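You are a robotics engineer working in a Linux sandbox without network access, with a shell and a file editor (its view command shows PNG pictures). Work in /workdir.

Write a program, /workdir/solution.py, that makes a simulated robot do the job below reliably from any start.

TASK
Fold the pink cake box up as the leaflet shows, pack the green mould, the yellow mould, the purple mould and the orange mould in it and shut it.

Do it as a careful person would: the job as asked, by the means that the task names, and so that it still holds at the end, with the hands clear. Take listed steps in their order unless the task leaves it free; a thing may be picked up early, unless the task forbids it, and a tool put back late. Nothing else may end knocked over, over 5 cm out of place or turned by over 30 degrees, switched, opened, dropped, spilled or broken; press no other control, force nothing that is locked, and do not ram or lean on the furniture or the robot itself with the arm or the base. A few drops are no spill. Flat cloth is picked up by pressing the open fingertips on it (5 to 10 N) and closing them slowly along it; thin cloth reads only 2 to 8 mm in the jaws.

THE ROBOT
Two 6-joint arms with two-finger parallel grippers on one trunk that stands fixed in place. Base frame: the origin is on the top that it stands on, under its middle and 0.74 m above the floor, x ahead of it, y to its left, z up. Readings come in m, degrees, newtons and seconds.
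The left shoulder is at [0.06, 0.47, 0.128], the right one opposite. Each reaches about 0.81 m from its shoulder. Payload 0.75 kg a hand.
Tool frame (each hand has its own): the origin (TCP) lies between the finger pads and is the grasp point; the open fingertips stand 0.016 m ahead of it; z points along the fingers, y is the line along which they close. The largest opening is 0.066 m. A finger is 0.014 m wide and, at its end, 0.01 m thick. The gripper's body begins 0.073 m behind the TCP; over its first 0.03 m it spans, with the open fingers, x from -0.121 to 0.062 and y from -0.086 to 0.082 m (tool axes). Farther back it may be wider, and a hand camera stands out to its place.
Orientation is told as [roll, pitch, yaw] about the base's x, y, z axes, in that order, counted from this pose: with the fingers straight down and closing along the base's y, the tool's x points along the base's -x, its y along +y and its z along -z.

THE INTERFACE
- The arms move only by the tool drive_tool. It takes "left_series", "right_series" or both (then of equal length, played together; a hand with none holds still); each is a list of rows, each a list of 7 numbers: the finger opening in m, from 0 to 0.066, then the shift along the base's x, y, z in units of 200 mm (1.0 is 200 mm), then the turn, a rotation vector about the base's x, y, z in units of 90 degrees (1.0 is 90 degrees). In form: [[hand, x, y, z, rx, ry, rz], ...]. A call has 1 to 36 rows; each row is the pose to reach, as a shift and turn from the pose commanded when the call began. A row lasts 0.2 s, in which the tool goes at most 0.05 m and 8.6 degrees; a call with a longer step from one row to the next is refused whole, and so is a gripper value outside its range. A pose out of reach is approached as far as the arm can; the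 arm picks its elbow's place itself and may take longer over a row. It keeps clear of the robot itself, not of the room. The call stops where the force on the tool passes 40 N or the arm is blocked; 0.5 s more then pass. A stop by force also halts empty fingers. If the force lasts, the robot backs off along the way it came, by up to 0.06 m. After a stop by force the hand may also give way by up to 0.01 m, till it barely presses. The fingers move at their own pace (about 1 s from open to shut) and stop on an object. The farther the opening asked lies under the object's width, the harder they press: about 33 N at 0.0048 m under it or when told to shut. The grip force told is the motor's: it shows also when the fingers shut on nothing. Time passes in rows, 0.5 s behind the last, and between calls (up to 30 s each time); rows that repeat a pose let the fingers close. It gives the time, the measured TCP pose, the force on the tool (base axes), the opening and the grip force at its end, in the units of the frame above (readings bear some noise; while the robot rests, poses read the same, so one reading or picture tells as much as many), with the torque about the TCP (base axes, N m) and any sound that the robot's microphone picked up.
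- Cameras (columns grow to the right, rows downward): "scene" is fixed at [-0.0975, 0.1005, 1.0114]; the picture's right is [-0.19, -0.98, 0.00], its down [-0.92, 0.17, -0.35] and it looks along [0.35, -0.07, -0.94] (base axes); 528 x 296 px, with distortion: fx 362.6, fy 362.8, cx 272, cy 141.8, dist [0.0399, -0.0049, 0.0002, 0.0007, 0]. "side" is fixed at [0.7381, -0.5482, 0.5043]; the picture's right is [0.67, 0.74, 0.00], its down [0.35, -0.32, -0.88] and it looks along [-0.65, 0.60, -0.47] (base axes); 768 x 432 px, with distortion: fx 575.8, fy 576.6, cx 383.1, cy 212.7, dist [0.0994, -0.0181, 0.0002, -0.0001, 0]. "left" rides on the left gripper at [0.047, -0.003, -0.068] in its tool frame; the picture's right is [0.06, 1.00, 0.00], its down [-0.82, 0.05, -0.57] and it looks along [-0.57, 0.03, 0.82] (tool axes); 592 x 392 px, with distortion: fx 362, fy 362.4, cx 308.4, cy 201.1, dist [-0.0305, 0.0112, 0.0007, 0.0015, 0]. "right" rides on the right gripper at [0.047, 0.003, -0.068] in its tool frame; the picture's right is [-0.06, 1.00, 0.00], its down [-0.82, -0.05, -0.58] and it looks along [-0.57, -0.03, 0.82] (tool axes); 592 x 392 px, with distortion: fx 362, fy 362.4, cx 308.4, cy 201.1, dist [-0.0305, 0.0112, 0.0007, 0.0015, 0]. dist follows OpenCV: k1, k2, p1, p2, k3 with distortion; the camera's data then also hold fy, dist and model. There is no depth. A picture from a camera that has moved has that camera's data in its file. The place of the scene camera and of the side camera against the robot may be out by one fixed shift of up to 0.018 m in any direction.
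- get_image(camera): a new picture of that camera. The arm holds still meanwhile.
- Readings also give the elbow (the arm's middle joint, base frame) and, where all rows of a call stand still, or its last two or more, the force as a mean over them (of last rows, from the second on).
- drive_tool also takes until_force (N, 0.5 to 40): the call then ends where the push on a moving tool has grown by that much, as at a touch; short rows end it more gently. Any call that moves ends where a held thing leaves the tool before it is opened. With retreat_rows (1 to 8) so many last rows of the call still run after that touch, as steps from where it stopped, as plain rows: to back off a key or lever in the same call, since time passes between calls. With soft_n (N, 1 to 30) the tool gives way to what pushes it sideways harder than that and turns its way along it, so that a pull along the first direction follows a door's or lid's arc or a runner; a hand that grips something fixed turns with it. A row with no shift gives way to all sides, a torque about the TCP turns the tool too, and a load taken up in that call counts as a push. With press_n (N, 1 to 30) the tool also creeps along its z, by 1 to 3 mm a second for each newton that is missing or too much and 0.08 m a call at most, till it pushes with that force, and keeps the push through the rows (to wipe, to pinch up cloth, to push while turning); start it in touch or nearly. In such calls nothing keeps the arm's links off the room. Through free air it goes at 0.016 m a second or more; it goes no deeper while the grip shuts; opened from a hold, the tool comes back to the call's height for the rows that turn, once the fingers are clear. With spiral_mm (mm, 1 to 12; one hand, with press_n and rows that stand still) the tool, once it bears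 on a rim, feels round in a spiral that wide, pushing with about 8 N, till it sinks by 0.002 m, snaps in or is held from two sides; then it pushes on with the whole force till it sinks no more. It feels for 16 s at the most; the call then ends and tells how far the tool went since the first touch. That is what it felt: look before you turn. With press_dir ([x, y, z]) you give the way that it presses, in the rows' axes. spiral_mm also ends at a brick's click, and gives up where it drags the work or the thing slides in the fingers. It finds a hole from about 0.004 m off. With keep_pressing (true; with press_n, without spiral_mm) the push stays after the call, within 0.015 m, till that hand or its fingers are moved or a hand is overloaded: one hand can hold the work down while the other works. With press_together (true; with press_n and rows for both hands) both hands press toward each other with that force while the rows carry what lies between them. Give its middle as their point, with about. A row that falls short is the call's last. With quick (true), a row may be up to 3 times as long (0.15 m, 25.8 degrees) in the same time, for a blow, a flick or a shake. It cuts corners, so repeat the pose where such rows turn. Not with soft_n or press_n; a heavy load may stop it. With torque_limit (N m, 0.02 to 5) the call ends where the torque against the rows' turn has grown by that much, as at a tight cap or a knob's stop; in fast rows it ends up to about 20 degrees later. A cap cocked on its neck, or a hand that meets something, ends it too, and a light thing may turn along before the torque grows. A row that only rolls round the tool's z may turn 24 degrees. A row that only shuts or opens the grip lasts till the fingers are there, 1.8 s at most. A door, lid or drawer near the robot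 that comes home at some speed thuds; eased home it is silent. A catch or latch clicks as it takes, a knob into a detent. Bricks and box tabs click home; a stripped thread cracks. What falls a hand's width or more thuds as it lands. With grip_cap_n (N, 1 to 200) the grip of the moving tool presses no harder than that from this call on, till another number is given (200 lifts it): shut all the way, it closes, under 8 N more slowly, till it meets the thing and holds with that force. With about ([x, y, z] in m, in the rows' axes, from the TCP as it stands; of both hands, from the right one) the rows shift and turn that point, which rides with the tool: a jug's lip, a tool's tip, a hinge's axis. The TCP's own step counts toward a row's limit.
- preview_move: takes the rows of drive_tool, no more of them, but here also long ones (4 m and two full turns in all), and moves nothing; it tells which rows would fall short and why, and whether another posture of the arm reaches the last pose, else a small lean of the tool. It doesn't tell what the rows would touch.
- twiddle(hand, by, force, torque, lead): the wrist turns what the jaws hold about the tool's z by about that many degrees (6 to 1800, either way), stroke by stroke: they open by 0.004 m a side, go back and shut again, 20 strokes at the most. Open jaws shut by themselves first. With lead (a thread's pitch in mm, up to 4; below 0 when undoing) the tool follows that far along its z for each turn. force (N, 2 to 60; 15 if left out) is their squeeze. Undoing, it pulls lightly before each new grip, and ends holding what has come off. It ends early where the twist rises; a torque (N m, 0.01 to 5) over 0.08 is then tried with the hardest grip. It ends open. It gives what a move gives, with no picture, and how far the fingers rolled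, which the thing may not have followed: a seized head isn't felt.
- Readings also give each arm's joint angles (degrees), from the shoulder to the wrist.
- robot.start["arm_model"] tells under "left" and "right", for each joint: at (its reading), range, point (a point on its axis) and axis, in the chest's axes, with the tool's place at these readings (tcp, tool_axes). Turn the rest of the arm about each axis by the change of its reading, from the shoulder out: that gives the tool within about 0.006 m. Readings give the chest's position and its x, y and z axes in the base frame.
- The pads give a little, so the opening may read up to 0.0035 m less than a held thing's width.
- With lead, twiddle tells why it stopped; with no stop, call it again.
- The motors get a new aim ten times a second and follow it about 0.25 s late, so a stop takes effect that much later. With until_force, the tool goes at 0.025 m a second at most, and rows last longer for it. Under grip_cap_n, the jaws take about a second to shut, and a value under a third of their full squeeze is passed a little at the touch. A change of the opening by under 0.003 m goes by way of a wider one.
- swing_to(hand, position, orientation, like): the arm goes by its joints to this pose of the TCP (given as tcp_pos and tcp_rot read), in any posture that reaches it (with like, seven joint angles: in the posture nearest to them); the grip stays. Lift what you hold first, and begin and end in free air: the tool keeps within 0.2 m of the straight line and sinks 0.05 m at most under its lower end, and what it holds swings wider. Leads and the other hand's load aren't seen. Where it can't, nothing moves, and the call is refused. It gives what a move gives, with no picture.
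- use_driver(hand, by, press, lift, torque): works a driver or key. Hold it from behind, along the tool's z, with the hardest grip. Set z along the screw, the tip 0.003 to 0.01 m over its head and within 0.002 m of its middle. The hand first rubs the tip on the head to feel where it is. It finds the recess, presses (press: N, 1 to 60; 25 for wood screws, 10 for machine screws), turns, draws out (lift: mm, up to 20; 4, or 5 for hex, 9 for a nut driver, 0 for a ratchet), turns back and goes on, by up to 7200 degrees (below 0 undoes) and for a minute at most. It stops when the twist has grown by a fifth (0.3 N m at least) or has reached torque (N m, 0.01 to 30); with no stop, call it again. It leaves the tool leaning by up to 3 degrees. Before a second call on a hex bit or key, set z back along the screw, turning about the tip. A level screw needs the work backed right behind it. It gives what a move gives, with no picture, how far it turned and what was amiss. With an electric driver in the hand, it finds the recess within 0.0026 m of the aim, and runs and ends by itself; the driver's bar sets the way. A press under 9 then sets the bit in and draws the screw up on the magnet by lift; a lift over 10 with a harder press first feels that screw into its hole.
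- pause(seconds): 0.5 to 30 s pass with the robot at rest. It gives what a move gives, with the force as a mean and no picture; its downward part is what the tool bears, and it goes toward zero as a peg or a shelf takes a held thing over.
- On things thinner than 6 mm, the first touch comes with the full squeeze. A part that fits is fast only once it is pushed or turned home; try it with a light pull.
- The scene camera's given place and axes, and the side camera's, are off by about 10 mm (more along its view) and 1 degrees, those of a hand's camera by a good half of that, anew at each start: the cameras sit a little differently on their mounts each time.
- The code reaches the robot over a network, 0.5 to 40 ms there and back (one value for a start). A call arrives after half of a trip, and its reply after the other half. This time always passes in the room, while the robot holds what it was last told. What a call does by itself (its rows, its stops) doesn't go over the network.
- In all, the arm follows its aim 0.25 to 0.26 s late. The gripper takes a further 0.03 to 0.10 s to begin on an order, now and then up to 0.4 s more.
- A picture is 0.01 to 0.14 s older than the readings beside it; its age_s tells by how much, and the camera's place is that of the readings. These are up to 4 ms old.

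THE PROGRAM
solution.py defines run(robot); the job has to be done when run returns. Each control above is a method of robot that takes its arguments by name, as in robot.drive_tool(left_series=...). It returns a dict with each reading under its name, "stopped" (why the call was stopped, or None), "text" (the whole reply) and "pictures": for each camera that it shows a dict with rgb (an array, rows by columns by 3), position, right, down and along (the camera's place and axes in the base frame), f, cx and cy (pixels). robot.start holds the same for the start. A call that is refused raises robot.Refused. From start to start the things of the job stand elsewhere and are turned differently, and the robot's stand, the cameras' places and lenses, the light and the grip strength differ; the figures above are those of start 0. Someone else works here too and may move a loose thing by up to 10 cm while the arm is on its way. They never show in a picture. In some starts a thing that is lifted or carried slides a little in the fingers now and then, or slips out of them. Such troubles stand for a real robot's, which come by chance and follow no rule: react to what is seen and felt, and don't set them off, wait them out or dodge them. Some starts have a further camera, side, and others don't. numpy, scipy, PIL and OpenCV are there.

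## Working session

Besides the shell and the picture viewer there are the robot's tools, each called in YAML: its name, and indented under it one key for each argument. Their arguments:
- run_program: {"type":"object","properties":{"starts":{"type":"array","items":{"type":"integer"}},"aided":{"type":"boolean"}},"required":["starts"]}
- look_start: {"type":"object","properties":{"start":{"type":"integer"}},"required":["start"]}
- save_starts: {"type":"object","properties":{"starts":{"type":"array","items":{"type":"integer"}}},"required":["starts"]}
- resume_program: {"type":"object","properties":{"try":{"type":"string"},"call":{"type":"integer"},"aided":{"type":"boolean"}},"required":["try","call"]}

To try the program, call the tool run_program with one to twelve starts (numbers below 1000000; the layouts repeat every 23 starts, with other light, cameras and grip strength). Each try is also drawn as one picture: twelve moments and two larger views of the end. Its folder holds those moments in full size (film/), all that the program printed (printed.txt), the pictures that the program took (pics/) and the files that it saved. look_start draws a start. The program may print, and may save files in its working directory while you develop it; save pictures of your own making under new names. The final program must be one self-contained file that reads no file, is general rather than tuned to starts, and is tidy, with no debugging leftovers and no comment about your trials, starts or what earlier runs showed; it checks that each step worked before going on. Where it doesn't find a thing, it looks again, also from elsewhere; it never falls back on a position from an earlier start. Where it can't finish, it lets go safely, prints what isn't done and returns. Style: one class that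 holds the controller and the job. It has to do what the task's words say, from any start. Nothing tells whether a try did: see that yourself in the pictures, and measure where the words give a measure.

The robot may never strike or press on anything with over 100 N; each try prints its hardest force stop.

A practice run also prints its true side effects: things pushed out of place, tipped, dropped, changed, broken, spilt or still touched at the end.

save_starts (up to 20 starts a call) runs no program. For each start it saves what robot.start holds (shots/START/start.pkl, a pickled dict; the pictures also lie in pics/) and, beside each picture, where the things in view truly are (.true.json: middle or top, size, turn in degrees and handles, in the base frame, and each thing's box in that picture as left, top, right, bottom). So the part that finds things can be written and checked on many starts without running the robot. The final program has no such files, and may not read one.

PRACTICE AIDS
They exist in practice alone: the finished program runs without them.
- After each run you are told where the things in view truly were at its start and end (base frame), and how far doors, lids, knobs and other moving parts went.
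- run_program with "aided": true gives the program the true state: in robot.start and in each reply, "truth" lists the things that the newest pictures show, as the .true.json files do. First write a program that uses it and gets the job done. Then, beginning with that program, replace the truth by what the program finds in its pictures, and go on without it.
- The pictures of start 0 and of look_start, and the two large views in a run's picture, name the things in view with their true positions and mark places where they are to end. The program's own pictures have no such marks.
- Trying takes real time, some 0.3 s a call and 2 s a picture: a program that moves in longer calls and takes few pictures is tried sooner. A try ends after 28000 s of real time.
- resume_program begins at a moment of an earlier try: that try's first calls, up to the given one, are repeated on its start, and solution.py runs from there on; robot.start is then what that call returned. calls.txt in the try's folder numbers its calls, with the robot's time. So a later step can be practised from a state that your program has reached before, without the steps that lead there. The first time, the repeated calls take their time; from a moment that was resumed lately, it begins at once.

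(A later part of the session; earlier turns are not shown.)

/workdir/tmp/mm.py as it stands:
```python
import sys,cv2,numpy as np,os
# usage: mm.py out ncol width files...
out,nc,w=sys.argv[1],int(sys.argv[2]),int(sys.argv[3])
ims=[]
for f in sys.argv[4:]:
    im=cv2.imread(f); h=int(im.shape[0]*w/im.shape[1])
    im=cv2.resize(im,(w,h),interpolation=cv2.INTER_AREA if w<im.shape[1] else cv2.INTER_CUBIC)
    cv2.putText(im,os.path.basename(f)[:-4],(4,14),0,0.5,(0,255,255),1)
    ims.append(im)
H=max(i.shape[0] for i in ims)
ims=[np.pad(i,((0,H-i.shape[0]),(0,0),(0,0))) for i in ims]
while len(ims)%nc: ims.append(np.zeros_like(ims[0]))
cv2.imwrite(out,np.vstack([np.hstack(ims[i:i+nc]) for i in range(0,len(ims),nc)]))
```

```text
truly, at the start (base frame, m): pink cake box middle [0.249, -0.083, 0.002], turned 126.0 degrees; mould middle [0.016, 0.231, 0.02], turned -73.0 degrees; pink cake box inside top [0.246, -0.085, 0.003], turned 126.0 degrees; mould middle [0.041, 0.15, 0.02], turned -66.0 degrees; mould middle [0.096, 0.256, 0.02], turned -59.0 degrees; mould middle [0.121, 0.176, 0.02], turned -52.0 degrees; pink cake box left inner wall middle [0.365, -0.244, 0.002], turned to 0.0 degrees (shut 90.0, open 0.0); pink cake box left wall top middle [0.347, -0.219, 0.002], turned to 0.0 degrees (shut 90.0, open 0.0); pink cake box left back ear middle [0.258, -0.234, 0.002], turned to 0.0 degrees (shut 90.0, open 0.0); pink cake box left outer wall middle [0.328, -0.194, 0.002], turned to -0.0 degrees (shut 90.0, open 0.0); pink cake box left lid wing middle [0.185, -0.273, 0.002], turned to 0.0 degrees (shut 90.0, open 0.0); pink cake box left front ear middle [0.389, -0.14, 0.002], turned to -0.0 degrees (shut 90.0, open 0.0); small white board middle [0.068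, 0.203, 0.005], turned -73.0 degrees; pink cake box right front ear middle [0.239, 0.069, 0.002], turned to -0.0 degrees (shut 90.0, open 0.0); pink cake box back wall middle [0.182, -0.131, 0.002], turned to -0.0 degrees (shut 90.0, open 0.0); pink cake box lid middle [0.117, -0.178, 0.002], turned to -0.0 degrees (shut 90.0, open 0.0)
truly, at the end (base frame, m): pink cake box middle [0.258, 0.023, 0.002], turned 90.0 degrees; mould middle [0.244, -0.041, 0.013], turned -44.0 degrees; pink cake box inside top [0.254, 0.023, 0.003], turned 90.0 degrees; mould middle [0.245, 0.003, 0.013], turned -35.0 degrees; mould middle [0.245, 0.047, 0.013], turned -59.0 degrees; mould middle [0.245, 0.091, 0.013], turned -139.0 degrees; pink cake box right wall top middle [0.258, 0.128, 0.058], turned to 86.2 degrees (shut 90.0, open 0.0); pink cake box right front ear middle [0.289, 0.129, 0.029], turned to 89.5 degrees (shut 90.0, open 0.0); pink cake box right outer wall middle [0.258, 0.132, 0.03], turned to 89.5 degrees (shut 90.0, open 0.0); pink cake box right inner wall middle [0.258, 0.125, 0.03], turned to 93.1 degrees (shut 90.0, open 0.0); pink cake box right lid wing middle [0.257, 0.12, 0.035], turned to 90.9 degrees (shut 90.0, open 0.0); pink cake box right back ear middle [0.228, 0.128, 0.028], turned to 89.5 degrees (shut 90.0, open 0.0); pink cake box left wall top middle [0.259, -0.082, 0.058], turned to 84.4 degrees (shut 90.0, open 0.0); pink cake box left front ear middle [0.29, -0.082, 0.029], turned to 89.5 degrees (shut 90.0, open 0.0); pink cake box left outer wall middle [0.259, -0.085, 0.03], turned to 89.5 degrees (shut 90.0, open 0.0); pink cake box left inner wall middle [0.259, -0.078, 0.031], turned to 94.8 degrees (shut 90.0, open 0.0)
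truly, parts that move: pink cake box left inner wall turns from 90 (shut) to 0 (open) degrees: 0 at the start, 0 to 111.3 on the way, 94.8 at the end; pink cake box left wall top turns from 90 (shut) to 0 (open) degrees: 0 at the start, 0 to 98.9 on the way, 84.4 at the end; pink cake box left back ear turns from 90 (shut) to 0 (open) degrees: 0 at the start, -38.8 to 144.2 on the way, 89.5 at the end; pink cake box left outer wall turns from 90 (shut) to 0 (open) degrees: -0 at the start, -0 to 90.6 on the way, 89.5 at the end; pink cake box left lid wing turns from 90 (shut) to 0 (open) degrees: 0 at the start, 0 to 156.2 on the way, 92.4 at the end; pink cake box left front ear turns from 90 (shut) to 0 (open) degrees: -0 at the start, -27.8 to 157.3 on the way, 89.5 at the end; pink cake box right front ear turns from 90 (shut) to 0 (open) degrees: -0 at the start, -27.8 to 155.2 on the way, 89.5 at the end; pink cake box back wall turns from 90 (shut) to 0 (open) degrees: -0 at the start, -0 to 155.5 on the way, 91.4 at the end
The box is packed and shut.

start 481: the program ran to its end; ended at 1056 s after 414 calls; force stops 0; side effects: none; picture: runs/086_start481/film.png
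truly, at the start (base frame, m): pink cake box middle [0.194, -0.116, 0.002], turned 99.0 degrees; mould middle [0.068, 0.169, 0.02], turned 49.0 degrees; pink cake box inside top [0.19, -0.116, 0.003], turned 99.0 degrees; mould middle [0.122, 0.233, 0.02], turned 56.0 degrees; mould middle [0.004, 0.224, 0.02], turned 63.0 degrees; mould middle [0.059, 0.287, 0.02], turned 70.0 degrees; pink cake box right front ear middle [0.254, 0.024, 0.002], turned to -0.0 degrees (shut 90.0, open 0.0); pink cake box front wall middle [0.275, -0.103, 0.002], turned to -0.0 degrees (shut 90.0, open 0.0); pink cake box right outer wall middle [0.173, 0.019, 0.002], turned to -0.0 degrees (shut 90.0, open 0.0); pink cake box right wall top middle [0.168, 0.05, 0.002], turned to 0.0 degrees (shut 90.0, open 0.0); pink cake box right inner wall middle [0.163, 0.08, 0.002], turned to 0.0 degrees (shut 90.0, open 0.0); pink cake box right back ear middle [0.094, -0.002, 0.002], turned to 0.0 degrees (shut 90.0, open 0.0); pink cake box back wall middle [0.113, -0.129, 0.002], turned to -0.0 degrees (shut 90.0, open 0.0); pink cake box left front ear middle [0.294, -0.23, 0.002], turned to -0.0 degrees (shut 90.0, open 0.0); pink cake box left outer wall middle [0.216, -0.251, 0.002], turned to -0.0 degrees (shut 90.0, open 0.0); pink cake box right lid wing middle [0.015, -0.026, 0.002], turned to 0.0 degrees (shut 90.0, open 0.0)
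truly, at the end (base frame, m): pink cake box middle [0.257, 0.026, 0.002], turned 90.0 degrees; mould middle [0.239, -0.037, 0.013], turned -45.0 degrees; pink cake box inside top [0.253, 0.026, 0.003], turned 90.0 degrees; mould middle [0.241, 0.006, 0.013], turned 54.0 degrees; mould middle [0.24, 0.05, 0.013], turned 64.0 degrees; mould middle [0.242, 0.094, 0.013], turned 103.0 degrees; pink cake box right wall top middle [0.257, 0.131, 0.058], turned to 81.1 degrees (shut 90.0, open 0.0); pink cake box right front ear middle [0.288, 0.131, 0.029], turned to 89.5 degrees (shut 90.0, open 0.0); pink cake box right outer wall middle [0.257, 0.134, 0.03], turned to 89.6 degrees (shut 90.0, open 0.0); pink cake box right inner wall middle [0.257, 0.127, 0.031], turned to 98.1 degrees (shut 90.0, open 0.0); pink cake box right lid wing middle [0.257, 0.123, 0.035], turned to 88.9 degrees (shut 90.0, open 0.0); pink cake box right back ear middle [0.227, 0.131, 0.028], turned to 89.5 degrees (shut 90.0, open 0.0); pink cake box left wall top middle [0.258, -0.079, 0.058], turned to 87.0 degrees (shut 90.0, open 0.0); pink cake box left front ear middle [0.289, -0.079, 0.029], turned to 89.5 degrees (shut 90.0, open 0.0); pink cake box left outer wall middle [0.258, -0.083, 0.03], turned to 89.5 degrees (shut 90.0, open 0.0); small white board middle [0.063, 0.226, 0.005], turned 49.0 degrees
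truly, parts that move: pink cake box right front ear turns from 90 (shut) to 0 (open) degrees: -0 at the start, -27.8 to 157.6 on the way, 89.5 at the end; pink cake box front wall turns from 90 (shut) to 0 (open) degrees: -0 at the start, -0 to 147.8 on the way, 88.4 at the end; pink cake box right outer wall turns from 90 (shut) to 0 (open) degrees: -0 at the start, -0 to 90.6 on the way, 89.6 at the end; pink cake box right wall top turns from 90 (shut) to 0 (open) degrees: 0 at the start, 0 to 98.1 on the way, 81.1 at the end; pink cake box right inner wall turns from 90 (shut) to 0 (open) degrees: 0 at the start, 0 to 112.1 on the way, 98.1 at the end; pink cake box right back ear turns from 90 (shut) to 0 (open) degrees: 0 at the start, -55.4 to 141 on the way, 89.5 at the end; pink cake box back wall turns from 90 (shut) to 0 (open) degrees: -0 at the start, -0.2 to 155.4 on the way, 91.4 at the end; pink cake box left front ear turns from 90 (shut) to 0 (open) degrees: -0 at the start, -27.8 to 157.5 on the way, 89.5 at the end
Trouble with getting the purple mould packed: the purple mould is no longer where it was
The box is packed and shut.

start 482: the program ran to its end; ended at 1030 s after 402 calls; force stops 0; side effects: none; picture: runs/086_start482/film.png
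truly, at the start (base frame, m): pink cake box middle [0.195, -0.073, 0.002], turned 118.0 degrees; mould middle [0.166, 0.288, 0.02], turned -58.0 degrees; pink cake box inside top [0.192, -0.075, 0.003], turned 118.0 degrees; mould middle [0.211, 0.218, 0.02], turned -51.0 degrees; mould middle [0.236, 0.333, 0.02], turned -44.0 degrees; mould middle [0.281, 0.263, 0.02], turned -37.0 degrees; small white board middle [0.224, 0.276, 0.005], turned -58.0 degrees; pink cake box left inner wall middle [0.289, -0.248, 0.002], turned to 0.0 degrees (shut 90.0, open 0.0); pink cake box left wall top middle [0.275, -0.221, 0.002], turned to 0.0 degrees (shut 90.0, open 0.0); pink cake box left outer wall middle [0.26, -0.194, 0.002], turned to -0.0 degrees (shut 90.0, open 0.0); pink cake box left back ear middle [0.185, -0.225, 0.002], turned to 0.0 degrees (shut 90.0, open 0.0); pink cake box left front ear middle [0.327, -0.149, 0.002], turned to -0.0 degrees (shut 90.0, open 0.0); pink cake box right front ear middle [0.206, 0.078, 0.002], turned to -0.0 degrees (shut 90.0, open 0.0); pink cake box left lid wing middle [0.107, -0.254, 0.002], turned to 0.0 degrees (shut 90.0, open 0.0); pink cake box right inner wall middle [0.101, 0.102, 0.002], turned to 0.0 degrees (shut 90.0, open 0.0); pink cake box right wall top middle [0.116, 0.074, 0.002], turned to 0.0 degrees (shut 90.0, open 0.0)
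truly, at the end (base frame, m): pink cake box middle [0.264, 0.022, 0.002], turned 91.0 degrees; mould middle [0.248, -0.043, 0.013], turned -33.0 degrees; pink cake box inside top [0.26, 0.022, 0.003], turned 91.0 degrees; mould middle [0.249, 0.001, 0.013], turned -83.0 degrees; mould middle [0.251, 0.044, 0.013], turned -44.0 degrees; mould middle [0.249, 0.088, 0.013], turned -35.0 degrees; small white board middle [0.223, 0.276, 0.005], turned -58.0 degrees; pink cake box right wall top middle [0.263, 0.127, 0.058], turned to 86.1 degrees (shut 90.0, open 0.0); pink cake box right front ear middle [0.294, 0.127, 0.029], turned to 89.5 degrees (shut 90.0, open 0.0); pink cake box right outer wall middle [0.263, 0.13, 0.03], turned to 89.5 degrees (shut 90.0, open 0.0); pink cake box right inner wall middle [0.263, 0.123, 0.031], turned to 93.3 degrees (shut 90.0, open 0.0); pink cake box right lid wing middle [0.263, 0.118, 0.035], turned to 91.2 degrees (shut 90.0, open 0.0); pink cake box right back ear middle [0.233, 0.126, 0.028], turned to 89.5 degrees (shut 90.0, open 0.0); pink cake box left wall top middle [0.265, -0.084, 0.058], turned to 85.0 degrees (shut 90.0, open 0.0); pink cake box left front ear middle [0.296, -0.083, 0.029], turned to 89.5 degrees (shut 90.0, open 0.0); pink cake box left outer wall middle [0.265, -0.087, 0.03], turned to 89.5 degrees (shut 90.0, open 0.0)
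truly, parts that move: pink cake box left inner wall turns from 90 (shut) to 0 (open) degrees: 0 at the start, -0.1 to 112.1 on the way, 94.2 at the end; pink cake box left wall top turns from 90 (shut) to 0 (open) degrees: 0 at the start, 0 to 98.6 on the way, 85 at the end; pink cake box left outer wall turns from 90 (shut) to 0 (open) degrees: -0 at the start, -0 to 90.7 on the way, 89.5 at the end; pink cake box left back ear turns from 90 (shut) to 0 (open) degrees: 0 at the start, -34.8 to 146.3 on the way, 89.5 at the end; pink cake box left front ear turns from 90 (shut) to 0 (open) degrees: -0 at the start, -27.8 to 159.3 on the way, 89.5 at the end; pink cake box right front ear turns from 90 (shut) to 0 (open) degrees: -0 at the start, -27.8 to 155.6 on the way, 89.5 at the end; pink cake box left lid wing turns from 90 (shut) to 0 (open) degrees: 0 at the start, 0 to 155.8 on the way, 92 at the end; pink cake box right inner wall turns from 90 (shut) to 0 (open) degrees: 0 at the start, 0 to 111.4 on the way, 93.3 at the end
The box is packed and shut.
```

```bash
cd /workdir; ls runs/086_start460 runs/086_start460/film; ls runs/086_start460/pics | tail -5; f=""; for s in 460 462 465 469 470 471 474 475 477 479 481 482; do f="$f $(ls runs/086_start$s/pics/*_left.png | tail -1)"; done; python3 tmp/mm.py tmp/m086.png 4 480 $f; cmp solution.py tmp/final_086.py && echo same
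```

```text
runs/086_start460:
calls.txt
film
film.png
pics
printed.txt
solution.py

runs/086_start460/film:
00_0s.png
01_73s.png
02_130s.png
03_256s.png
04_443s.png
05_556s.png
06_657s.png
07_714s.png
08_789s.png
09_939s.png
10_1003s.png
11_1068s.png
441_left.png
443_right.json
443_right.png
444_scene.json
444_scene.png
same
```

View /workdir/runs/086_start481/film.png

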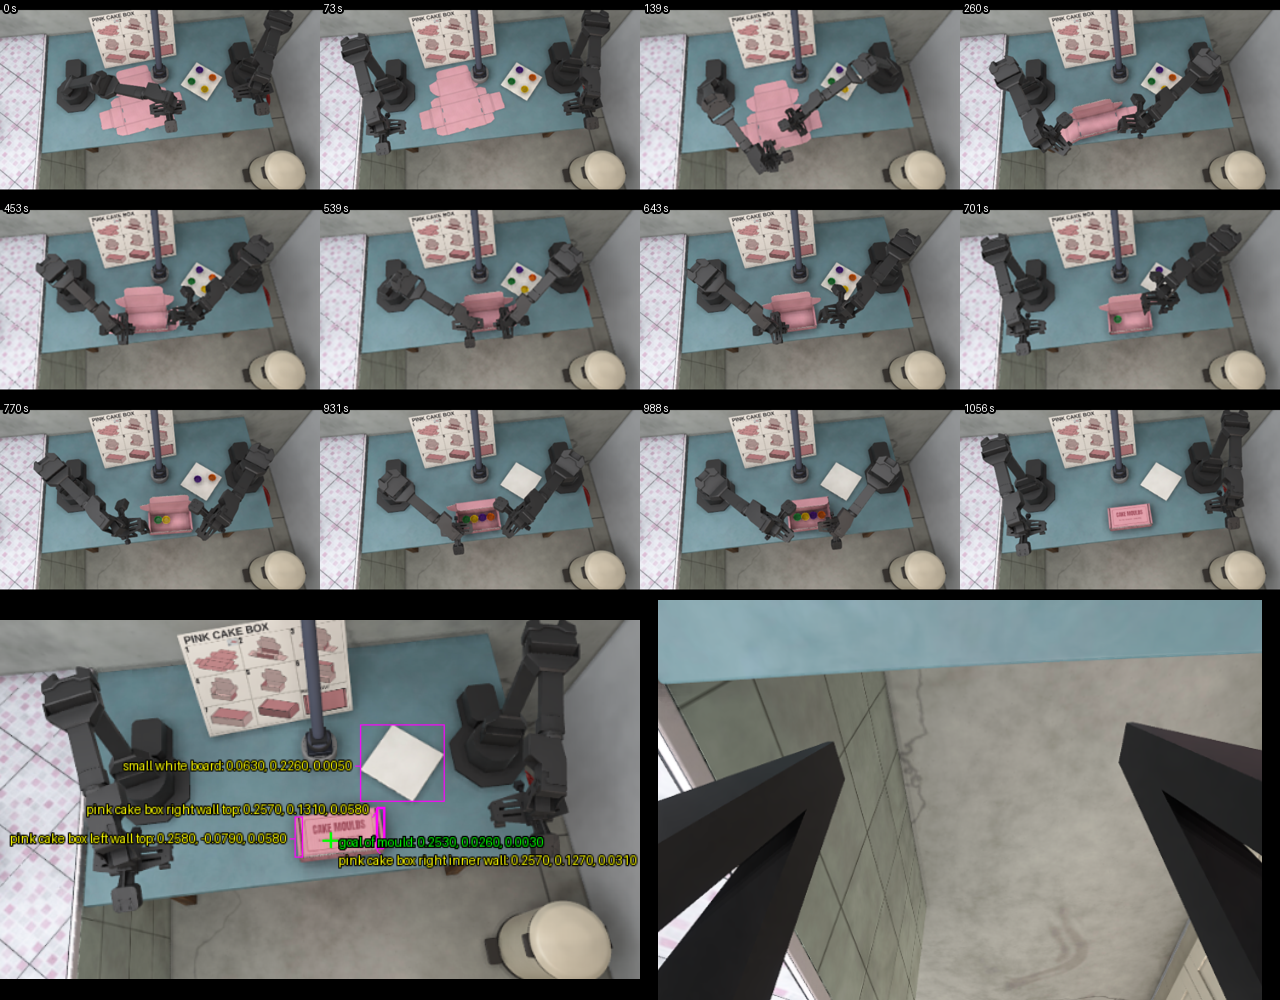

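View /workdir/tmp/m086.png

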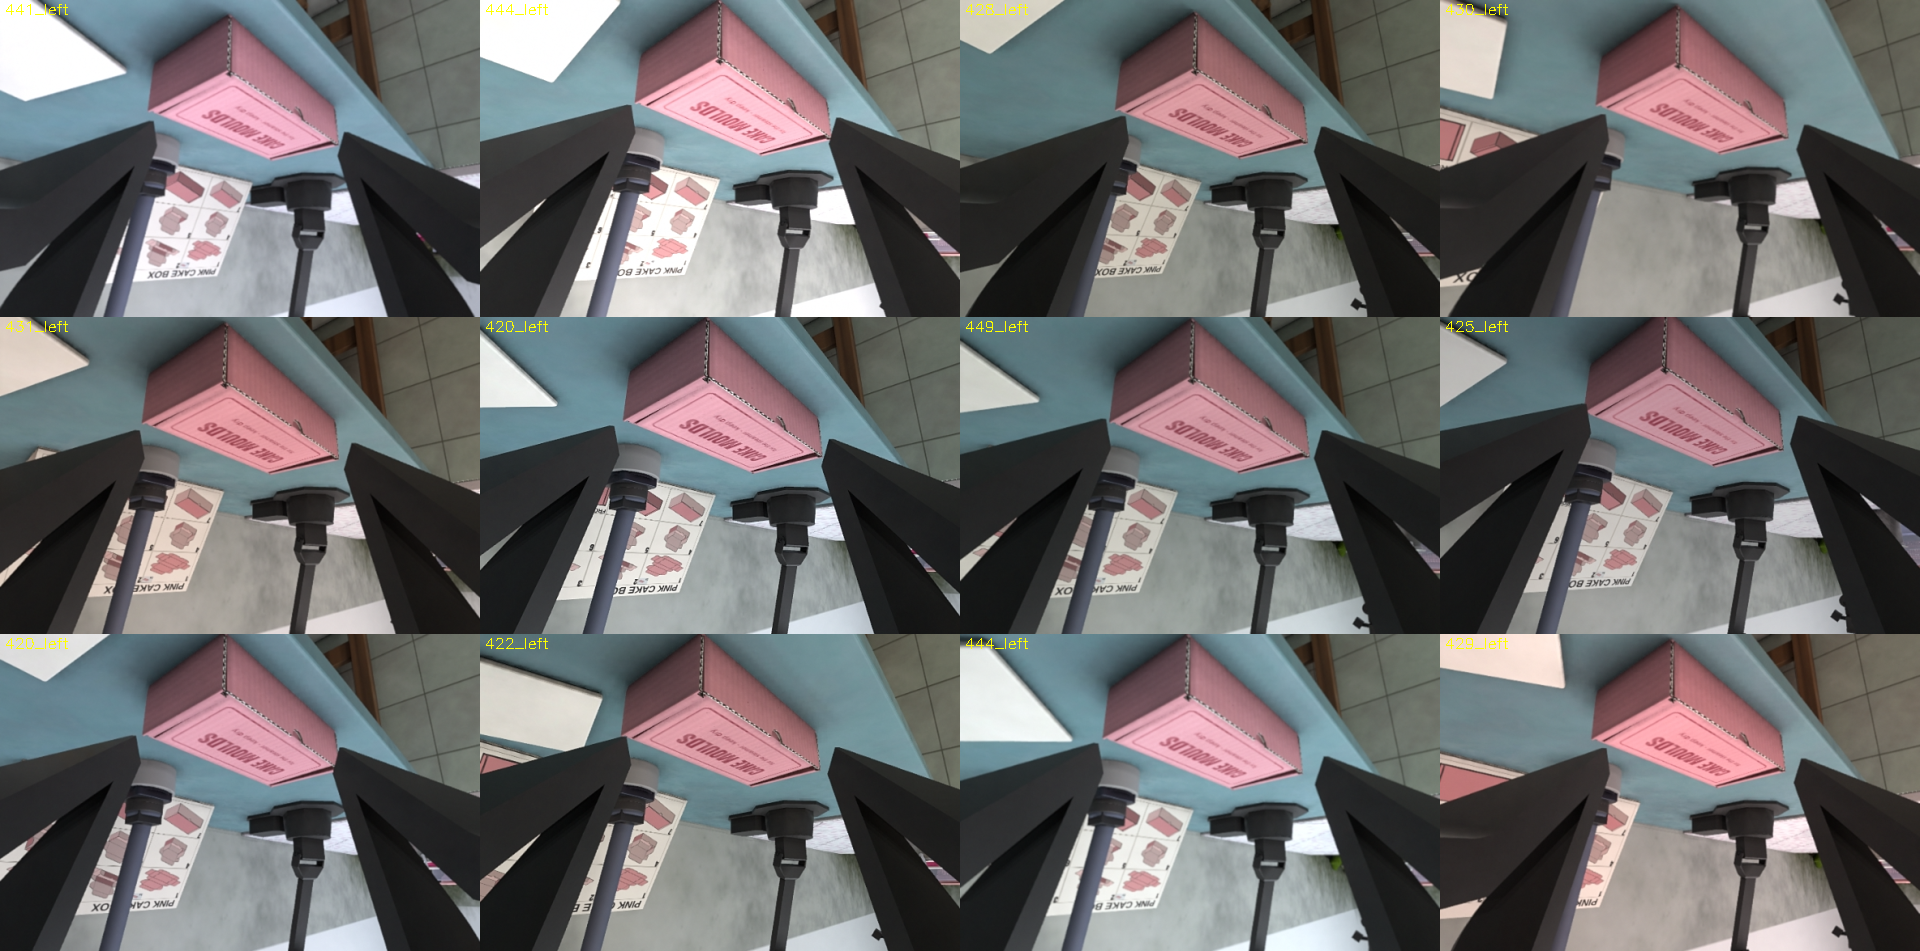

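```bash
cd /workdir; for s in 460 462 465 469 470 471 474 475 477 479 481 482; do echo "$s: $(cat runs/086_start$s/printed.txt | tr '\n' '|')"; done; grep -il "thud\|slip\|left the tool" runs/086_start*/calls.txt; head -5 runs/086_start481/calls.txt | cut -c1-300
```

```text
460: The box is packed and shut.|
462: The box is packed and shut.|
465: The box is packed and shut.|
469: The box is packed and shut.|
470: The box is packed and shut.|
471: The box is packed and shut.|
474: The box is packed and shut.|
475: The box is packed and shut.|
477: The box is packed and shut.|
479: The box is packed and shut.|
481: Trouble with getting the purple mould packed: the purple mould is no longer where it was|The box is packed and shut.|
482: The box is packed and shut.|
1 1.1 s swing_to
2 4.0 s drive_tool
3 4.8 s swing_to
4 6.2 s drive_tool
5 6.2 s get_image
```

run_program:
  starts: [576,578,579,581,582,583,584,587,588,591,593,595]

```text
start 576: the program ran to its end; ended at 988 s after 391 calls; force stops 0; side effects: none; picture: runs/087_start576/film.png
truly, at the start (base frame, m): pink cake box middle [0.217, -0.036, 0.002], turned 126.0 degrees; mould middle [0.157, 0.227, 0.02], turned 42.0 degrees; pink cake box inside top [0.214, -0.039, 0.003], turned 126.0 degrees; mould middle [0.22, 0.282, 0.02], turned 49.0 degrees; mould middle [0.101, 0.289, 0.02], turned 56.0 degrees; mould middle [0.164, 0.345, 0.02], turned 63.0 degrees; small white board middle [0.161, 0.286, 0.005], turned 42.0 degrees; pink cake box left inner wall middle [0.333, -0.197, 0.002], turned to 0.0 degrees (shut 90.0, open 0.0); pink cake box left wall top middle [0.315, -0.172, 0.002], turned to 0.0 degrees (shut 90.0, open 0.0); pink cake box left back ear middle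 [0.227, -0.188, 0.002], turned to 0.0 degrees (shut 90.0, open 0.0); pink cake box left outer wall middle [0.297, -0.147, 0.002], turned to -0.0 degrees (shut 90.0, open 0.0); pink cake box left lid wing middle [0.153, -0.227, 0.002], turned to 0.0 degrees (shut 90.0, open 0.0); pink cake box right front ear middle [0.207, 0.115, 0.002], turned to -0.0 degrees (shut 90.0, open 0.0); pink cake box left front ear middle [0.358, -0.093, 0.002], turned to -0.0 degrees (shut 90.0, open 0.0); pink cake box right inner wall middle [0.101, 0.125, 0.002], turned to 0.0 degrees (shut 90.0, open 0.0); pink cake box right wall top middle [0.119, 0.1, 0.002], turned to 0.0 degrees (shut 90.0, open 0.0)
truly, at the end (base frame, m): pink cake box middle [0.261, 0.027, 0.002], turned 91.0 degrees; mould middle [0.245, -0.037, 0.013], turned -51.0 degrees; pink cake box inside top [0.257, 0.027, 0.003], turned 91.0 degrees; mould middle [0.246, 0.006, 0.013], turned 42.0 degrees; mould middle [0.249, 0.05, 0.013], turned 92.0 degrees; mould middle [0.246, 0.094, 0.013], turned 65.0 degrees; small white board middle [0.16, 0.284, 0.005], turned 42.0 degrees; pink cake box right wall top middle [0.26, 0.132, 0.058], turned to 81.8 degrees (shut 90.0, open 0.0); pink cake box right front ear middle [0.291, 0.132, 0.029], turned to 89.5 degrees (shut 90.0, open 0.0); pink cake box right outer wall middle [0.259, 0.135, 0.03], turned to 89.6 degrees (shut 90.0, open 0.0); pink cake box right inner wall middle [0.26, 0.128, 0.031], turned to 97.4 degrees (shut 90.0, open 0.0); pink cake box right lid wing middle [0.259, 0.123, 0.035], turned to 91.3 degrees (shut 90.0, open 0.0); pink cake box right back ear middle [0.23, 0.132, 0.028], turned to 89.5 degrees (shut 90.0, open 0.0); pink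 cake box left wall top middle [0.261, -0.078, 0.058], turned to 86.1 degrees (shut 90.0, open 0.0); pink cake box left front ear middle [0.293, -0.078, 0.029], turned to 89.5 degrees (shut 90.0, open 0.0); pink cake box left outer wall middle [0.262, -0.082, 0.03], turned to 89.5 degrees (shut 90.0, open 0.0)
truly, parts that move: pink cake box left inner wall turns from 90 (shut) to 0 (open) degrees: 0 at the start, 0 to 111.8 on the way, 93.3 at the end; pink cake box left wall top turns from 90 (shut) to 0 (open) degrees: 0 at the start, 0 to 98.4 on the way, 86.1 at the end; pink cake box left back ear turns from 90 (shut) to 0 (open) degrees: 0 at the start, -39.4 to 144.1 on the way, 89.5 at the end; pink cake box left outer wall turns from 90 (shut) to 0 (open) degrees: -0 at the start, -0 to 90.6 on the way, 89.5 at the end; pink cake box left lid wing turns from 90 (shut) to 0 (open) degrees: 0 at the start, 0 to 156.3 on the way, 92.5 at the end; pink cake box right front ear turns from 90 (shut) to 0 (open) degrees: -0 at the start, -27.8 to 155.2 on the way, 89.5 at the end; pink cake box left front ear turns from 90 (shut) to 0 (open) degrees: -0 at the start, -27.8 to 159 on the way, 89.5 at the end; pink cake box right inner wall turns from 90 (shut) to 0 (open) degrees: 0 at the start, 0 to 111.6 on the way, 97.4 at the end
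The box is packed and shut.

start 578: the program ran to its end; ended at 1088 s after 435 calls; force stops 0; side effects: none; picture: runs/087_start578/film.png
truly, at the start (base frame, m): pink cake box middle [0.189, -0.058, 0.002], turned 99.0 degrees; mould middle [0.146, 0.341, 0.021], turned -140.0 degrees; pink cake box inside top [0.185, -0.058, 0.003], turned 99.0 degrees; mould middle [0.082, 0.287, 0.021], turned -133.0 degrees; mould middle [0.2, 0.277, 0.021], turned -126.0 degrees; mould middle [0.136, 0.223, 0.021], turned -119.0 degrees; pink cake box left inner wall middle [0.218, -0.254, 0.002], turned to -0.0 degrees (shut 90.0, open 0.0); pink cake box left wall top middle [0.214, -0.224, 0.002], turned to -0.0 degrees (shut 90.0, open 0.0); pink cake box left front ear middle [0.288, -0.173, 0.002], turned to -0.0 degrees (shut 90.0, open 0.0); small white board middle [0.141, 0.282, 0.005], turned -140.0 degrees; pink cake box left outer wall middle [0.209, -0.193, 0.002], turned to -0.0 degrees (shut 90.0, open 0.0); pink cake box left back ear middle [0.128, -0.197, 0.002], turned to 0.0 degrees (shut 90.0, open 0.0)
truly, at the end (base frame, m): pink cake box middle [0.255, 0.023, 0.002], turned 91.0 degrees; mould middle [0.239, -0.042, 0.013], turned -117.0 degrees; pink cake box inside top [0.251, 0.023, 0.003], turned 91.0 degrees; mould middle [0.247, 0.002, 0.013], turned -106.0 degrees; mould middle [0.243, 0.046, 0.013], turned -127.0 degrees; mould middle [0.244, 0.09, 0.013], turned -141.0 degrees; small white board middle [0.141, 0.281, 0.005], turned -140.0 degrees; pink cake box right wall top middle [0.253, 0.128, 0.058], turned to 81.5 degrees (shut 90.0, open 0.0); pink cake box right front ear middle [0.284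, 0.128, 0.029], turned to 89.5 degrees (shut 90.0, open 0.0); pink cake box right outer wall middle [0.253, 0.131, 0.03], turned to 89.6 degrees (shut 90.0, open 0.0); pink cake box right inner wall middle [0.253, 0.124, 0.031], turned to 97.7 degrees (shut 90.0, open 0.0); pink cake box right lid wing middle [0.253, 0.119, 0.035], turned to 92.2 degrees (shut 90.0, open 0.0); pink cake box right back ear middle [0.223, 0.128, 0.028], turned to 89.5 degrees (shut 90.0, open 0.0); pink cake box left wall top middle [0.256, -0.082, 0.058], turned to 86.4 degrees (shut 90.0, open 0.0); pink cake box left front ear middle [0.287, -0.082, 0.029], turned to 89.5 degrees (shut 90.0, open 0.0); pink cake box left outer wall middle [0.256, -0.086, 0.03], turned to 89.5 degrees (shut 90.0, open 0.0)
truly, parts that move: pink cake box left inner wall turns from 90 (shut) to 0 (open) degrees: -0 at the start, -0 to 111.4 on the way, 93.3 at the end; pink cake box left wall top turns from 90 (shut) to 0 (open) degrees: -0 at the start, -0 to 98.7 on the way, 86.4 at the end; pink cake box left front ear turns from 90 (shut) to 0 (open) degrees: -0 at the start, -27.4 to 157.1 on the way, 89.5 at the end; pink cake box left outer wall turns from 90 (shut) to 0 (open) degrees: -0 at the start, -0 to 90.7 on the way, 89.5 at the end; pink cake box left back ear turns from 90 (shut) to 0 (open) degrees: 0 at the start, -37.9 to 143.8 on the way, 89.5 at the end; pink cake box left lid wing turns from 90 (shut) to 0 (open) degrees: 0 at the start, 0 to 158 on the way, 92.3 at the end; pink cake box front wall turns from 90 (shut) to 0 (open) degrees: -0 at the start, -0 to 147.7 on the way, 88.5 at the end; pink cake box back wall turns from 90 (shut) to 0 (open) degrees: 0 at the start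, -0.1 to 155.4 on the way, 91.4 at the end
The box is packed and shut.

start 579: the program ran to its end; ended at 1039 s after 403 calls; force stops 0; side effects: none; picture: runs/087_start579/film.png
truly, at the start (base frame, m): pink cake box middle [0.21, -0.105, 0.002], turned 67.0 degrees; mould middle [0.106, 0.249, 0.02], turned -68.0 degrees; pink cake box inside top [0.206, -0.104, 0.003], turned 67.0 degrees; mould middle [0.137, 0.171, 0.02], turned -61.0 degrees; mould middle [0.184, 0.28, 0.02], turned -54.0 degrees; mould middle [0.215, 0.202, 0.02], turned -47.0 degrees; pink cake box left front ear middle [0.234, -0.255, 0.002], turned to -0.0 degrees (shut 90.0, open 0.0); small white board middle [0.16, 0.226, 0.005], turned -68.0 degrees; pink cake box left inner wall middle [0.132, -0.288, 0.002], turned to 0.0 degrees (shut 90.0, open 0.0); pink cake box left wall top middle [0.144, -0.26, 0.002], turned to 0.0 degrees (shut 90.0, open 0.0); pink cake box left outer wall middle [0.157, -0.231, 0.002], turned to -0.0 degrees (shut 90.0, open 0.0); pink cake box right inner wall middle [0.288, 0.077, 0.002], turned to 0.0 degrees (shut 90.0, open 0.0); pink cake box front wall middle [0.285, -0.137, 0.002], turned to -0.0 degrees (shut 90.0, open 0.0); pink cake box right wall top middle [0.276, 0.049, 0.002], turned to 0.0 degrees (shut 90.0, open 0.0); pink cake box right back ear middle [0.186, 0.045, 0.002], turned to 0.0 degrees (shut 90.0, open 0.0); pink cake box right outer wall middle [0.264, 0.02, 0.002], turned to -0.0 degrees (shut 90.0, open 0.0)
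truly, at the end (base frame, m): pink cake box middle [0.267, 0.026, 0.002], turned 91.0 degrees; mould middle [0.249, -0.036, 0.013], turned -50.0 degrees; pink cake box inside top [0.263, 0.026, 0.003], turned 91.0 degrees; mould middle [0.253, 0.008, 0.013], turned -153.0 degrees; mould middle [0.254, 0.051, 0.013], turned -62.0 degrees; mould middle [0.252, 0.094, 0.013], turned -74.0 degrees; pink cake box right wall top middle [0.266, 0.132, 0.058], turned to 84.4 degrees (shut 90.0, open 0.0); small white board middle [0.158, 0.228, 0.005], turned -67.0 degrees; pink cake box right front ear middle [0.297, 0.132, 0.029], turned to 89.5 degrees (shut 90.0, open 0.0); pink cake box right outer wall middle [0.266, 0.135, 0.03], turned to 89.5 degrees (shut 90.0, open 0.0); pink cake box right inner wall middle [0.266, 0.128, 0.031], turned to 94.9 degrees (shut 90.0, open 0.0); pink cake box right lid wing middle [0.266, 0.124, 0.035], turned to 88.9 degrees (shut 90.0, open 0.0); pink cake box right back ear middle [0.237, 0.131, 0.028], turned to 89.5 degrees (shut 90.0, open 0.0); pink cake box left wall top middle [0.268, -0.079, 0.058], turned to 85.8 degrees (shut 90.0, open 0.0); pink cake box left front ear middle [0.299, -0.078, 0.029], turned to 89.5 degrees (shut 90.0, open 0.0); pink cake box left outer wall middle [0.268, -0.082, 0.03], turned to 89.5 degrees (shut 90.0, open 0.0)
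truly, parts that move: pink cake box left front ear turns from 90 (shut) to 0 (open) degrees: -0 at the start, -26.6 to 165.8 on the way, 89.5 at the end; pink cake box left inner wall turns from 90 (shut) to 0 (open) degrees: 0 at the start, 0 to 111.7 on the way, 93.9 at the end; pink cake box left wall top turns from 90 (shut) to 0 (open) degrees: 0 at the start, 0 to 98.5 on the way, 85.8 at the end; pink cake box left outer wall turns from 90 (shut) to 0 (open) degrees: -0 at the start, -0.1 to 90.7 on the way, 89.5 at the end; pink cake box right inner wall turns from 90 (shut) to 0 (open) degrees: 0 at the start, 0 to 111.4 on the way, 94.9 at the end; pink cake box front wall turns from 90 (shut) to 0 (open) degrees: -0 at the start, -0 to 147.4 on the way, 88.2 at the end; pink cake box right wall top turns from 90 (shut) to 0 (open) degrees: 0 at the start, 0 to 98.6 on the way, 84.4 at the end; pink cake box right back ear turns from 90 (shut) to 0 (open) degrees: 0 at the start, -59.6 to 145.5 on the way, 89.5 at the end
The box is packed and shut.

start 581: the program ran to its end; ended at 1000 s after 397 calls; force stops 0; side effects: none; picture: runs/087_start581/film.png
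truly, at the start (base frame, m): pink cake box middle [0.188, -0.077, 0.002], turned 118.0 degrees; mould middle [0.248, 0.32, 0.02], turned -177.0 degrees; pink cake box inside top [0.184, -0.079, 0.003], turned 118.0 degrees; mould middle [0.164, 0.315, 0.02], turned -170.0 degrees; mould middle [0.253, 0.236, 0.02], turned -163.0 degrees; mould middle [0.169, 0.231, 0.02], turned -156.0 degrees; pink cake box left inner wall middle [0.28, -0.252, 0.002], turned to 0.0 degrees (shut 90.0, open 0.0); small white board middle [0.209, 0.276, 0.005], turned -177.0 degrees; pink cake box left wall top middle [0.266, -0.225, 0.002], turned to 0.0 degrees (shut 90.0, open 0.0); pink cake box left outer wall middle [0.251, -0.198, 0.002], turned to -0.0 degrees (shut 90.0, open 0.0); pink cake box left front ear middle [0.319, -0.153, 0.002], turned to -0.0 degrees (shut 90.0, open 0.0); pink cake box left back ear middle [0.176, -0.228, 0.002], turned to 0.0 degrees (shut 90.0, open 0.0); pink cake box left lid wing middle [0.098, -0.257, 0.002], turned to 0.0 degrees (shut 90.0, open 0.0)
truly, at the end (base frame, m): pink cake box middle [0.24, 0.032, 0.002], turned 92.0 degrees; mould middle [0.227, -0.034, 0.013], turned -175.0 degrees; pink cake box inside top [0.236, 0.032, 0.003], turned 92.0 degrees; mould middle [0.231, 0.01, 0.013], turned -169.0 degrees; mould middle [0.229, 0.053, 0.013], turned -164.0 degrees; mould middle [0.226, 0.097, 0.013], turned -143.0 degrees; small white board middle [0.209, 0.276, 0.005], turned -177.0 degrees; pink cake box right wall top middle [0.237, 0.137, 0.058], turned to 86.5 degrees (shut 90.0, open 0.0); pink cake box right front ear middle [0.269, 0.138, 0.029], turned to 89.4 degrees (shut 90.0, open 0.0); pink cake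 box right outer wall middle [0.237, 0.141, 0.03], turned to 89.5 degrees (shut 90.0, open 0.0); pink cake box right inner wall middle [0.237, 0.133, 0.03], turned to 92.8 degrees (shut 90.0, open 0.0); pink cake box right lid wing middle [0.237, 0.128, 0.035], turned to 92.0 degrees (shut 90.0, open 0.0); pink cake box right back ear middle [0.207, 0.136, 0.028], turned to 89.5 degrees (shut 90.0, open 0.0); pink cake box left wall top middle [0.243, -0.073, 0.058], turned to 86.9 degrees (shut 90.0, open 0.0); pink cake box left front ear middle [0.275, -0.072, 0.029], turned to 89.6 degrees (shut 90.0, open 0.0); pink cake box left outer wall middle [0.243, -0.076, 0.03], turned to 89.5 degrees (shut 90.0, open 0.0)
truly, parts that move: pink cake box left inner wall turns from 90 (shut) to 0 (open) degrees: 0 at the start, 0 to 107.1 on the way, 92.4 at the end; pink cake box left wall top turns from 90 (shut) to 0 (open) degrees: 0 at the start, 0 to 98.7 on the way, 86.9 at the end; pink cake box left outer wall turns from 90 (shut) to 0 (open) degrees: -0 at the start, -0 to 91 on the way, 89.5 at the end; pink cake box left front ear turns from 90 (shut) to 0 (open) degrees: -0 at the start, -24.9 to 159.1 on the way, 89.6 at the end; pink cake box left back ear turns from 90 (shut) to 0 (open) degrees: 0 at the start, -41 to 144.4 on the way, 89.5 at the end; pink cake box left lid wing turns from 90 (shut) to 0 (open) degrees: 0 at the start, 0 to 158.2 on the way, 90.5 at the end; pink cake box back wall turns from 90 (shut) to 0 (open) degrees: -0 at the start, -0.1 to 157.1 on the way, 91.4 at the end; pink cake box front wall turns from 90 (shut) to 0 (open) degrees: -0 at the start, -0 to 146.9 on the way, 87 at the end
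The box is packed and shut.

start 582: the program ran to its end; ended at 996 s after 400 calls; force stops 0; side effects: none; picture: runs/087_start582/film.png
truly, at the start (base frame, m): pink cake box middle [0.22, -0.085, 0.002], turned 117.0 degrees; mould middle [0.264, 0.313, 0.02], turned 45.0 degrees; pink cake box inside top [0.216, -0.087, 0.003], turned 117.0 degrees; mould middle [0.323, 0.372, 0.02], turned 52.0 degrees; mould middle [0.205, 0.373, 0.02], turned 59.0 degrees; mould middle [0.264, 0.432, 0.02], turned 66.0 degrees; pink cake box front wall middle [0.293, -0.049, 0.002], turned to -0.0 degrees (shut 90.0, open 0.0); pink cake box right front ear middle [0.234, 0.066, 0.002], turned to -0.0 degrees (shut 90.0, open 0.0); pink cake box right outer wall middle [0.158, 0.037, 0.002], turned to -0.0 degrees (shut 90.0, open 0.0); pink cake box right wall top middle [0.144, 0.065, 0.002], turned to 0.0 degrees (shut 90.0, open 0.0); pink cake box right inner wall middle [0.13, 0.092, 0.002], turned to 0.0 degrees (shut 90.0, open 0.0); pink cake box left front ear middle [0.349, -0.164, 0.002], turned to -0.0 degrees (shut 90.0, open 0.0); pink cake box back wall middle [0.146, -0.122, 0.002], turned to -0.0 degrees (shut 90.0, open 0.0); pink cake box right back ear middle [0.09, -0.007, 0.002], turned to 0.0 degrees (shut 90.0, open 0.0); pink cake box left outer wall middle [0.281, -0.207, 0.002], turned to -0.0 degrees (shut 90.0, open 0.0); small white board middle [0.264, 0.373, 0.005], turned 45.0 degrees
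truly, at the end (base frame, m): pink cake box middle [0.266, 0.025, 0.002], turned 91.0 degrees; mould middle [0.25, -0.039, 0.013], turned 68.0 degrees; pink cake box inside top [0.262, 0.025, 0.003], turned 91.0 degrees; mould middle [0.253, 0.005, 0.013], turned 48.0 degrees; mould middle [0.252, 0.05, 0.013], turned 88.0 degrees; mould middle [0.254, 0.095, 0.013], turned 65.0 degrees; small white board middle [0.264, 0.373, 0.005], turned 45.0 degrees; pink cake box right wall top middle [0.265, 0.131, 0.058], turned to 84.5 degrees (shut 90.0, open 0.0); pink cake box right front ear middle [0.296, 0.131, 0.029], turned to 89.5 degrees (shut 90.0, open 0.0); pink cake box right outer wall middle [0.265, 0.134, 0.03], turned to 89.5 degrees (shut 90.0, open 0.0); pink cake box right inner wall middle [0.265, 0.127, 0.031], turned to 94.7 degrees (shut 90.0, open 0.0); pink cake box right lid wing middle [0.265, 0.122, 0.035], turned to 90.5 degrees (shut 90.0, open 0.0); pink cake box right back ear middle [0.235, 0.13, 0.028], turned to 89.5 degrees (shut 90.0, open 0.0); pink cake box left wall top middle [0.267, -0.08, 0.058], turned to 85.8 degrees (shut 90.0, open 0.0); pink cake box left front ear middle [0.298, -0.079, 0.029], turned to 89.5 degrees (shut 90.0, open 0.0); pink cake box left outer wall middle [0.267, -0.083, 0.03], turned to 89.5 degrees (shut 90.0, open 0.0)
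truly, parts that move: pink cake box front wall turns from 90 (shut) to 0 (open) degrees: -0 at the start, -0 to 147.7 on the way, 88.2 at the end; pink cake box right front ear turns from 90 (shut) to 0 (open) degrees: -0 at the start, -27.4 to 153.9 on the way, 89.5 at the end; pink cake box right outer wall turns from 90 (shut) to 0 (open) degrees: -0 at the start, -0 to 90.6 on the way, 89.5 at the end; pink cake box right wall top turns from 90 (shut) to 0 (open) degrees: 0 at the start, 0 to 98.3 on the way, 84.5 at the end; pink cake box right inner wall turns from 90 (shut) to 0 (open) degrees: 0 at the start, 0 to 112.1 on the way, 94.7 at the end; pink cake box left front ear turns from 90 (shut) to 0 (open) degrees: -0 at the start, -27.4 to 158.5 on the way, 89.5 at the end; pink cake box back wall turns from 90 (shut) to 0 (open) degrees: -0 at the start, -0 to 156.1 on the way, 91.4 at the end; pink cake box right back ear turns from 90 (shut) to 0 (open) degrees: 0 at the start, -57.6 to 145 on the way, 89.5 at the end
The box is packed and shut.

start 583: the program ran to its end; ended at 1019 s after 398 calls; force stops 0; side effects: none; picture: runs/087_start583/film.png
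truly, at the start (base frame, m): pink cake box middle [0.189, -0.118, 0.002], turned 89.0 degrees; mould middle [0.048, 0.302, 0.02], turned -117.0 degrees; pink cake box inside top [0.185, -0.118, 0.003], turned 89.0 degrees; mould middle [0.01, 0.227, 0.02], turned -110.0 degrees; mould middle [0.123, 0.264, 0.02], turned -103.0 degrees; mould middle [0.085, 0.189, 0.02], turned -96.0 degrees; pink cake box left front ear middle [0.267, -0.248, 0.002], turned to -0.0 degrees (shut 90.0, open 0.0); pink cake box left inner wall middle [0.185, -0.317, 0.002], turned to 0.0 degrees (shut 90.0, open 0.0); pink cake box left wall top middle [0.186, -0.286, 0.002], turned to 0.0 degrees (shut 90.0, open 0.0); pink cake box left outer wall middle [0.186, -0.254, 0.002], turned to -0.0 degrees (shut 90.0, open 0.0); pink cake box left back ear middle [0.106, -0.245, 0.002], turned to 0.0 degrees (shut 90.0, open 0.0); pink cake box front wall middle [0.271, -0.119, 0.002], turned to -0.0 degrees (shut 90.0, open 0.0); small white board middle [0.067, 0.245, 0.005], turned -117.0 degrees
truly, at the end (base frame, m): pink cake box middle [0.236, 0.035, 0.002], turned 90.0 degrees; mould middle [0.222, -0.03, 0.013], turned -27.0 degrees; pink cake box inside top [0.232, 0.035, 0.003], turned 90.0 degrees; mould middle [0.227, 0.014, 0.013], turned -47.0 degrees; mould middle [0.224, 0.059, 0.013], turned -103.0 degrees; mould middle [0.226, 0.103, 0.013], turned -175.0 degrees; pink cake box right wall top middle [0.235, 0.14, 0.058], turned to 86.0 degrees (shut 90.0, open 0.0); pink cake box right front ear middle [0.267, 0.14, 0.029], turned to 89.5 degrees (shut 90.0, open 0.0); pink cake box right outer wall middle [0.235, 0.143, 0.03], turned to 89.5 degrees (shut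 90.0, open 0.0); pink cake box right inner wall middle [0.235, 0.136, 0.031], turned to 93.8 degrees (shut 90.0, open 0.0); pink cake box right lid wing middle [0.235, 0.131, 0.035], turned to 91.8 degrees (shut 90.0, open 0.0); pink cake box right back ear middle [0.206, 0.14, 0.028], turned to 89.5 degrees (shut 90.0, open 0.0); small white board middle [0.067, 0.243, 0.005], turned -117.0 degrees; pink cake box left wall top middle [0.236, -0.07, 0.058], turned to 86.8 degrees (shut 90.0, open 0.0); pink cake box left front ear middle [0.267, -0.07, 0.029], turned to 89.5 degrees (shut 90.0, open 0.0); pink cake box left outer wall middle [0.236, -0.074, 0.03], turned to 89.5 degrees (shut 90.0, open 0.0)
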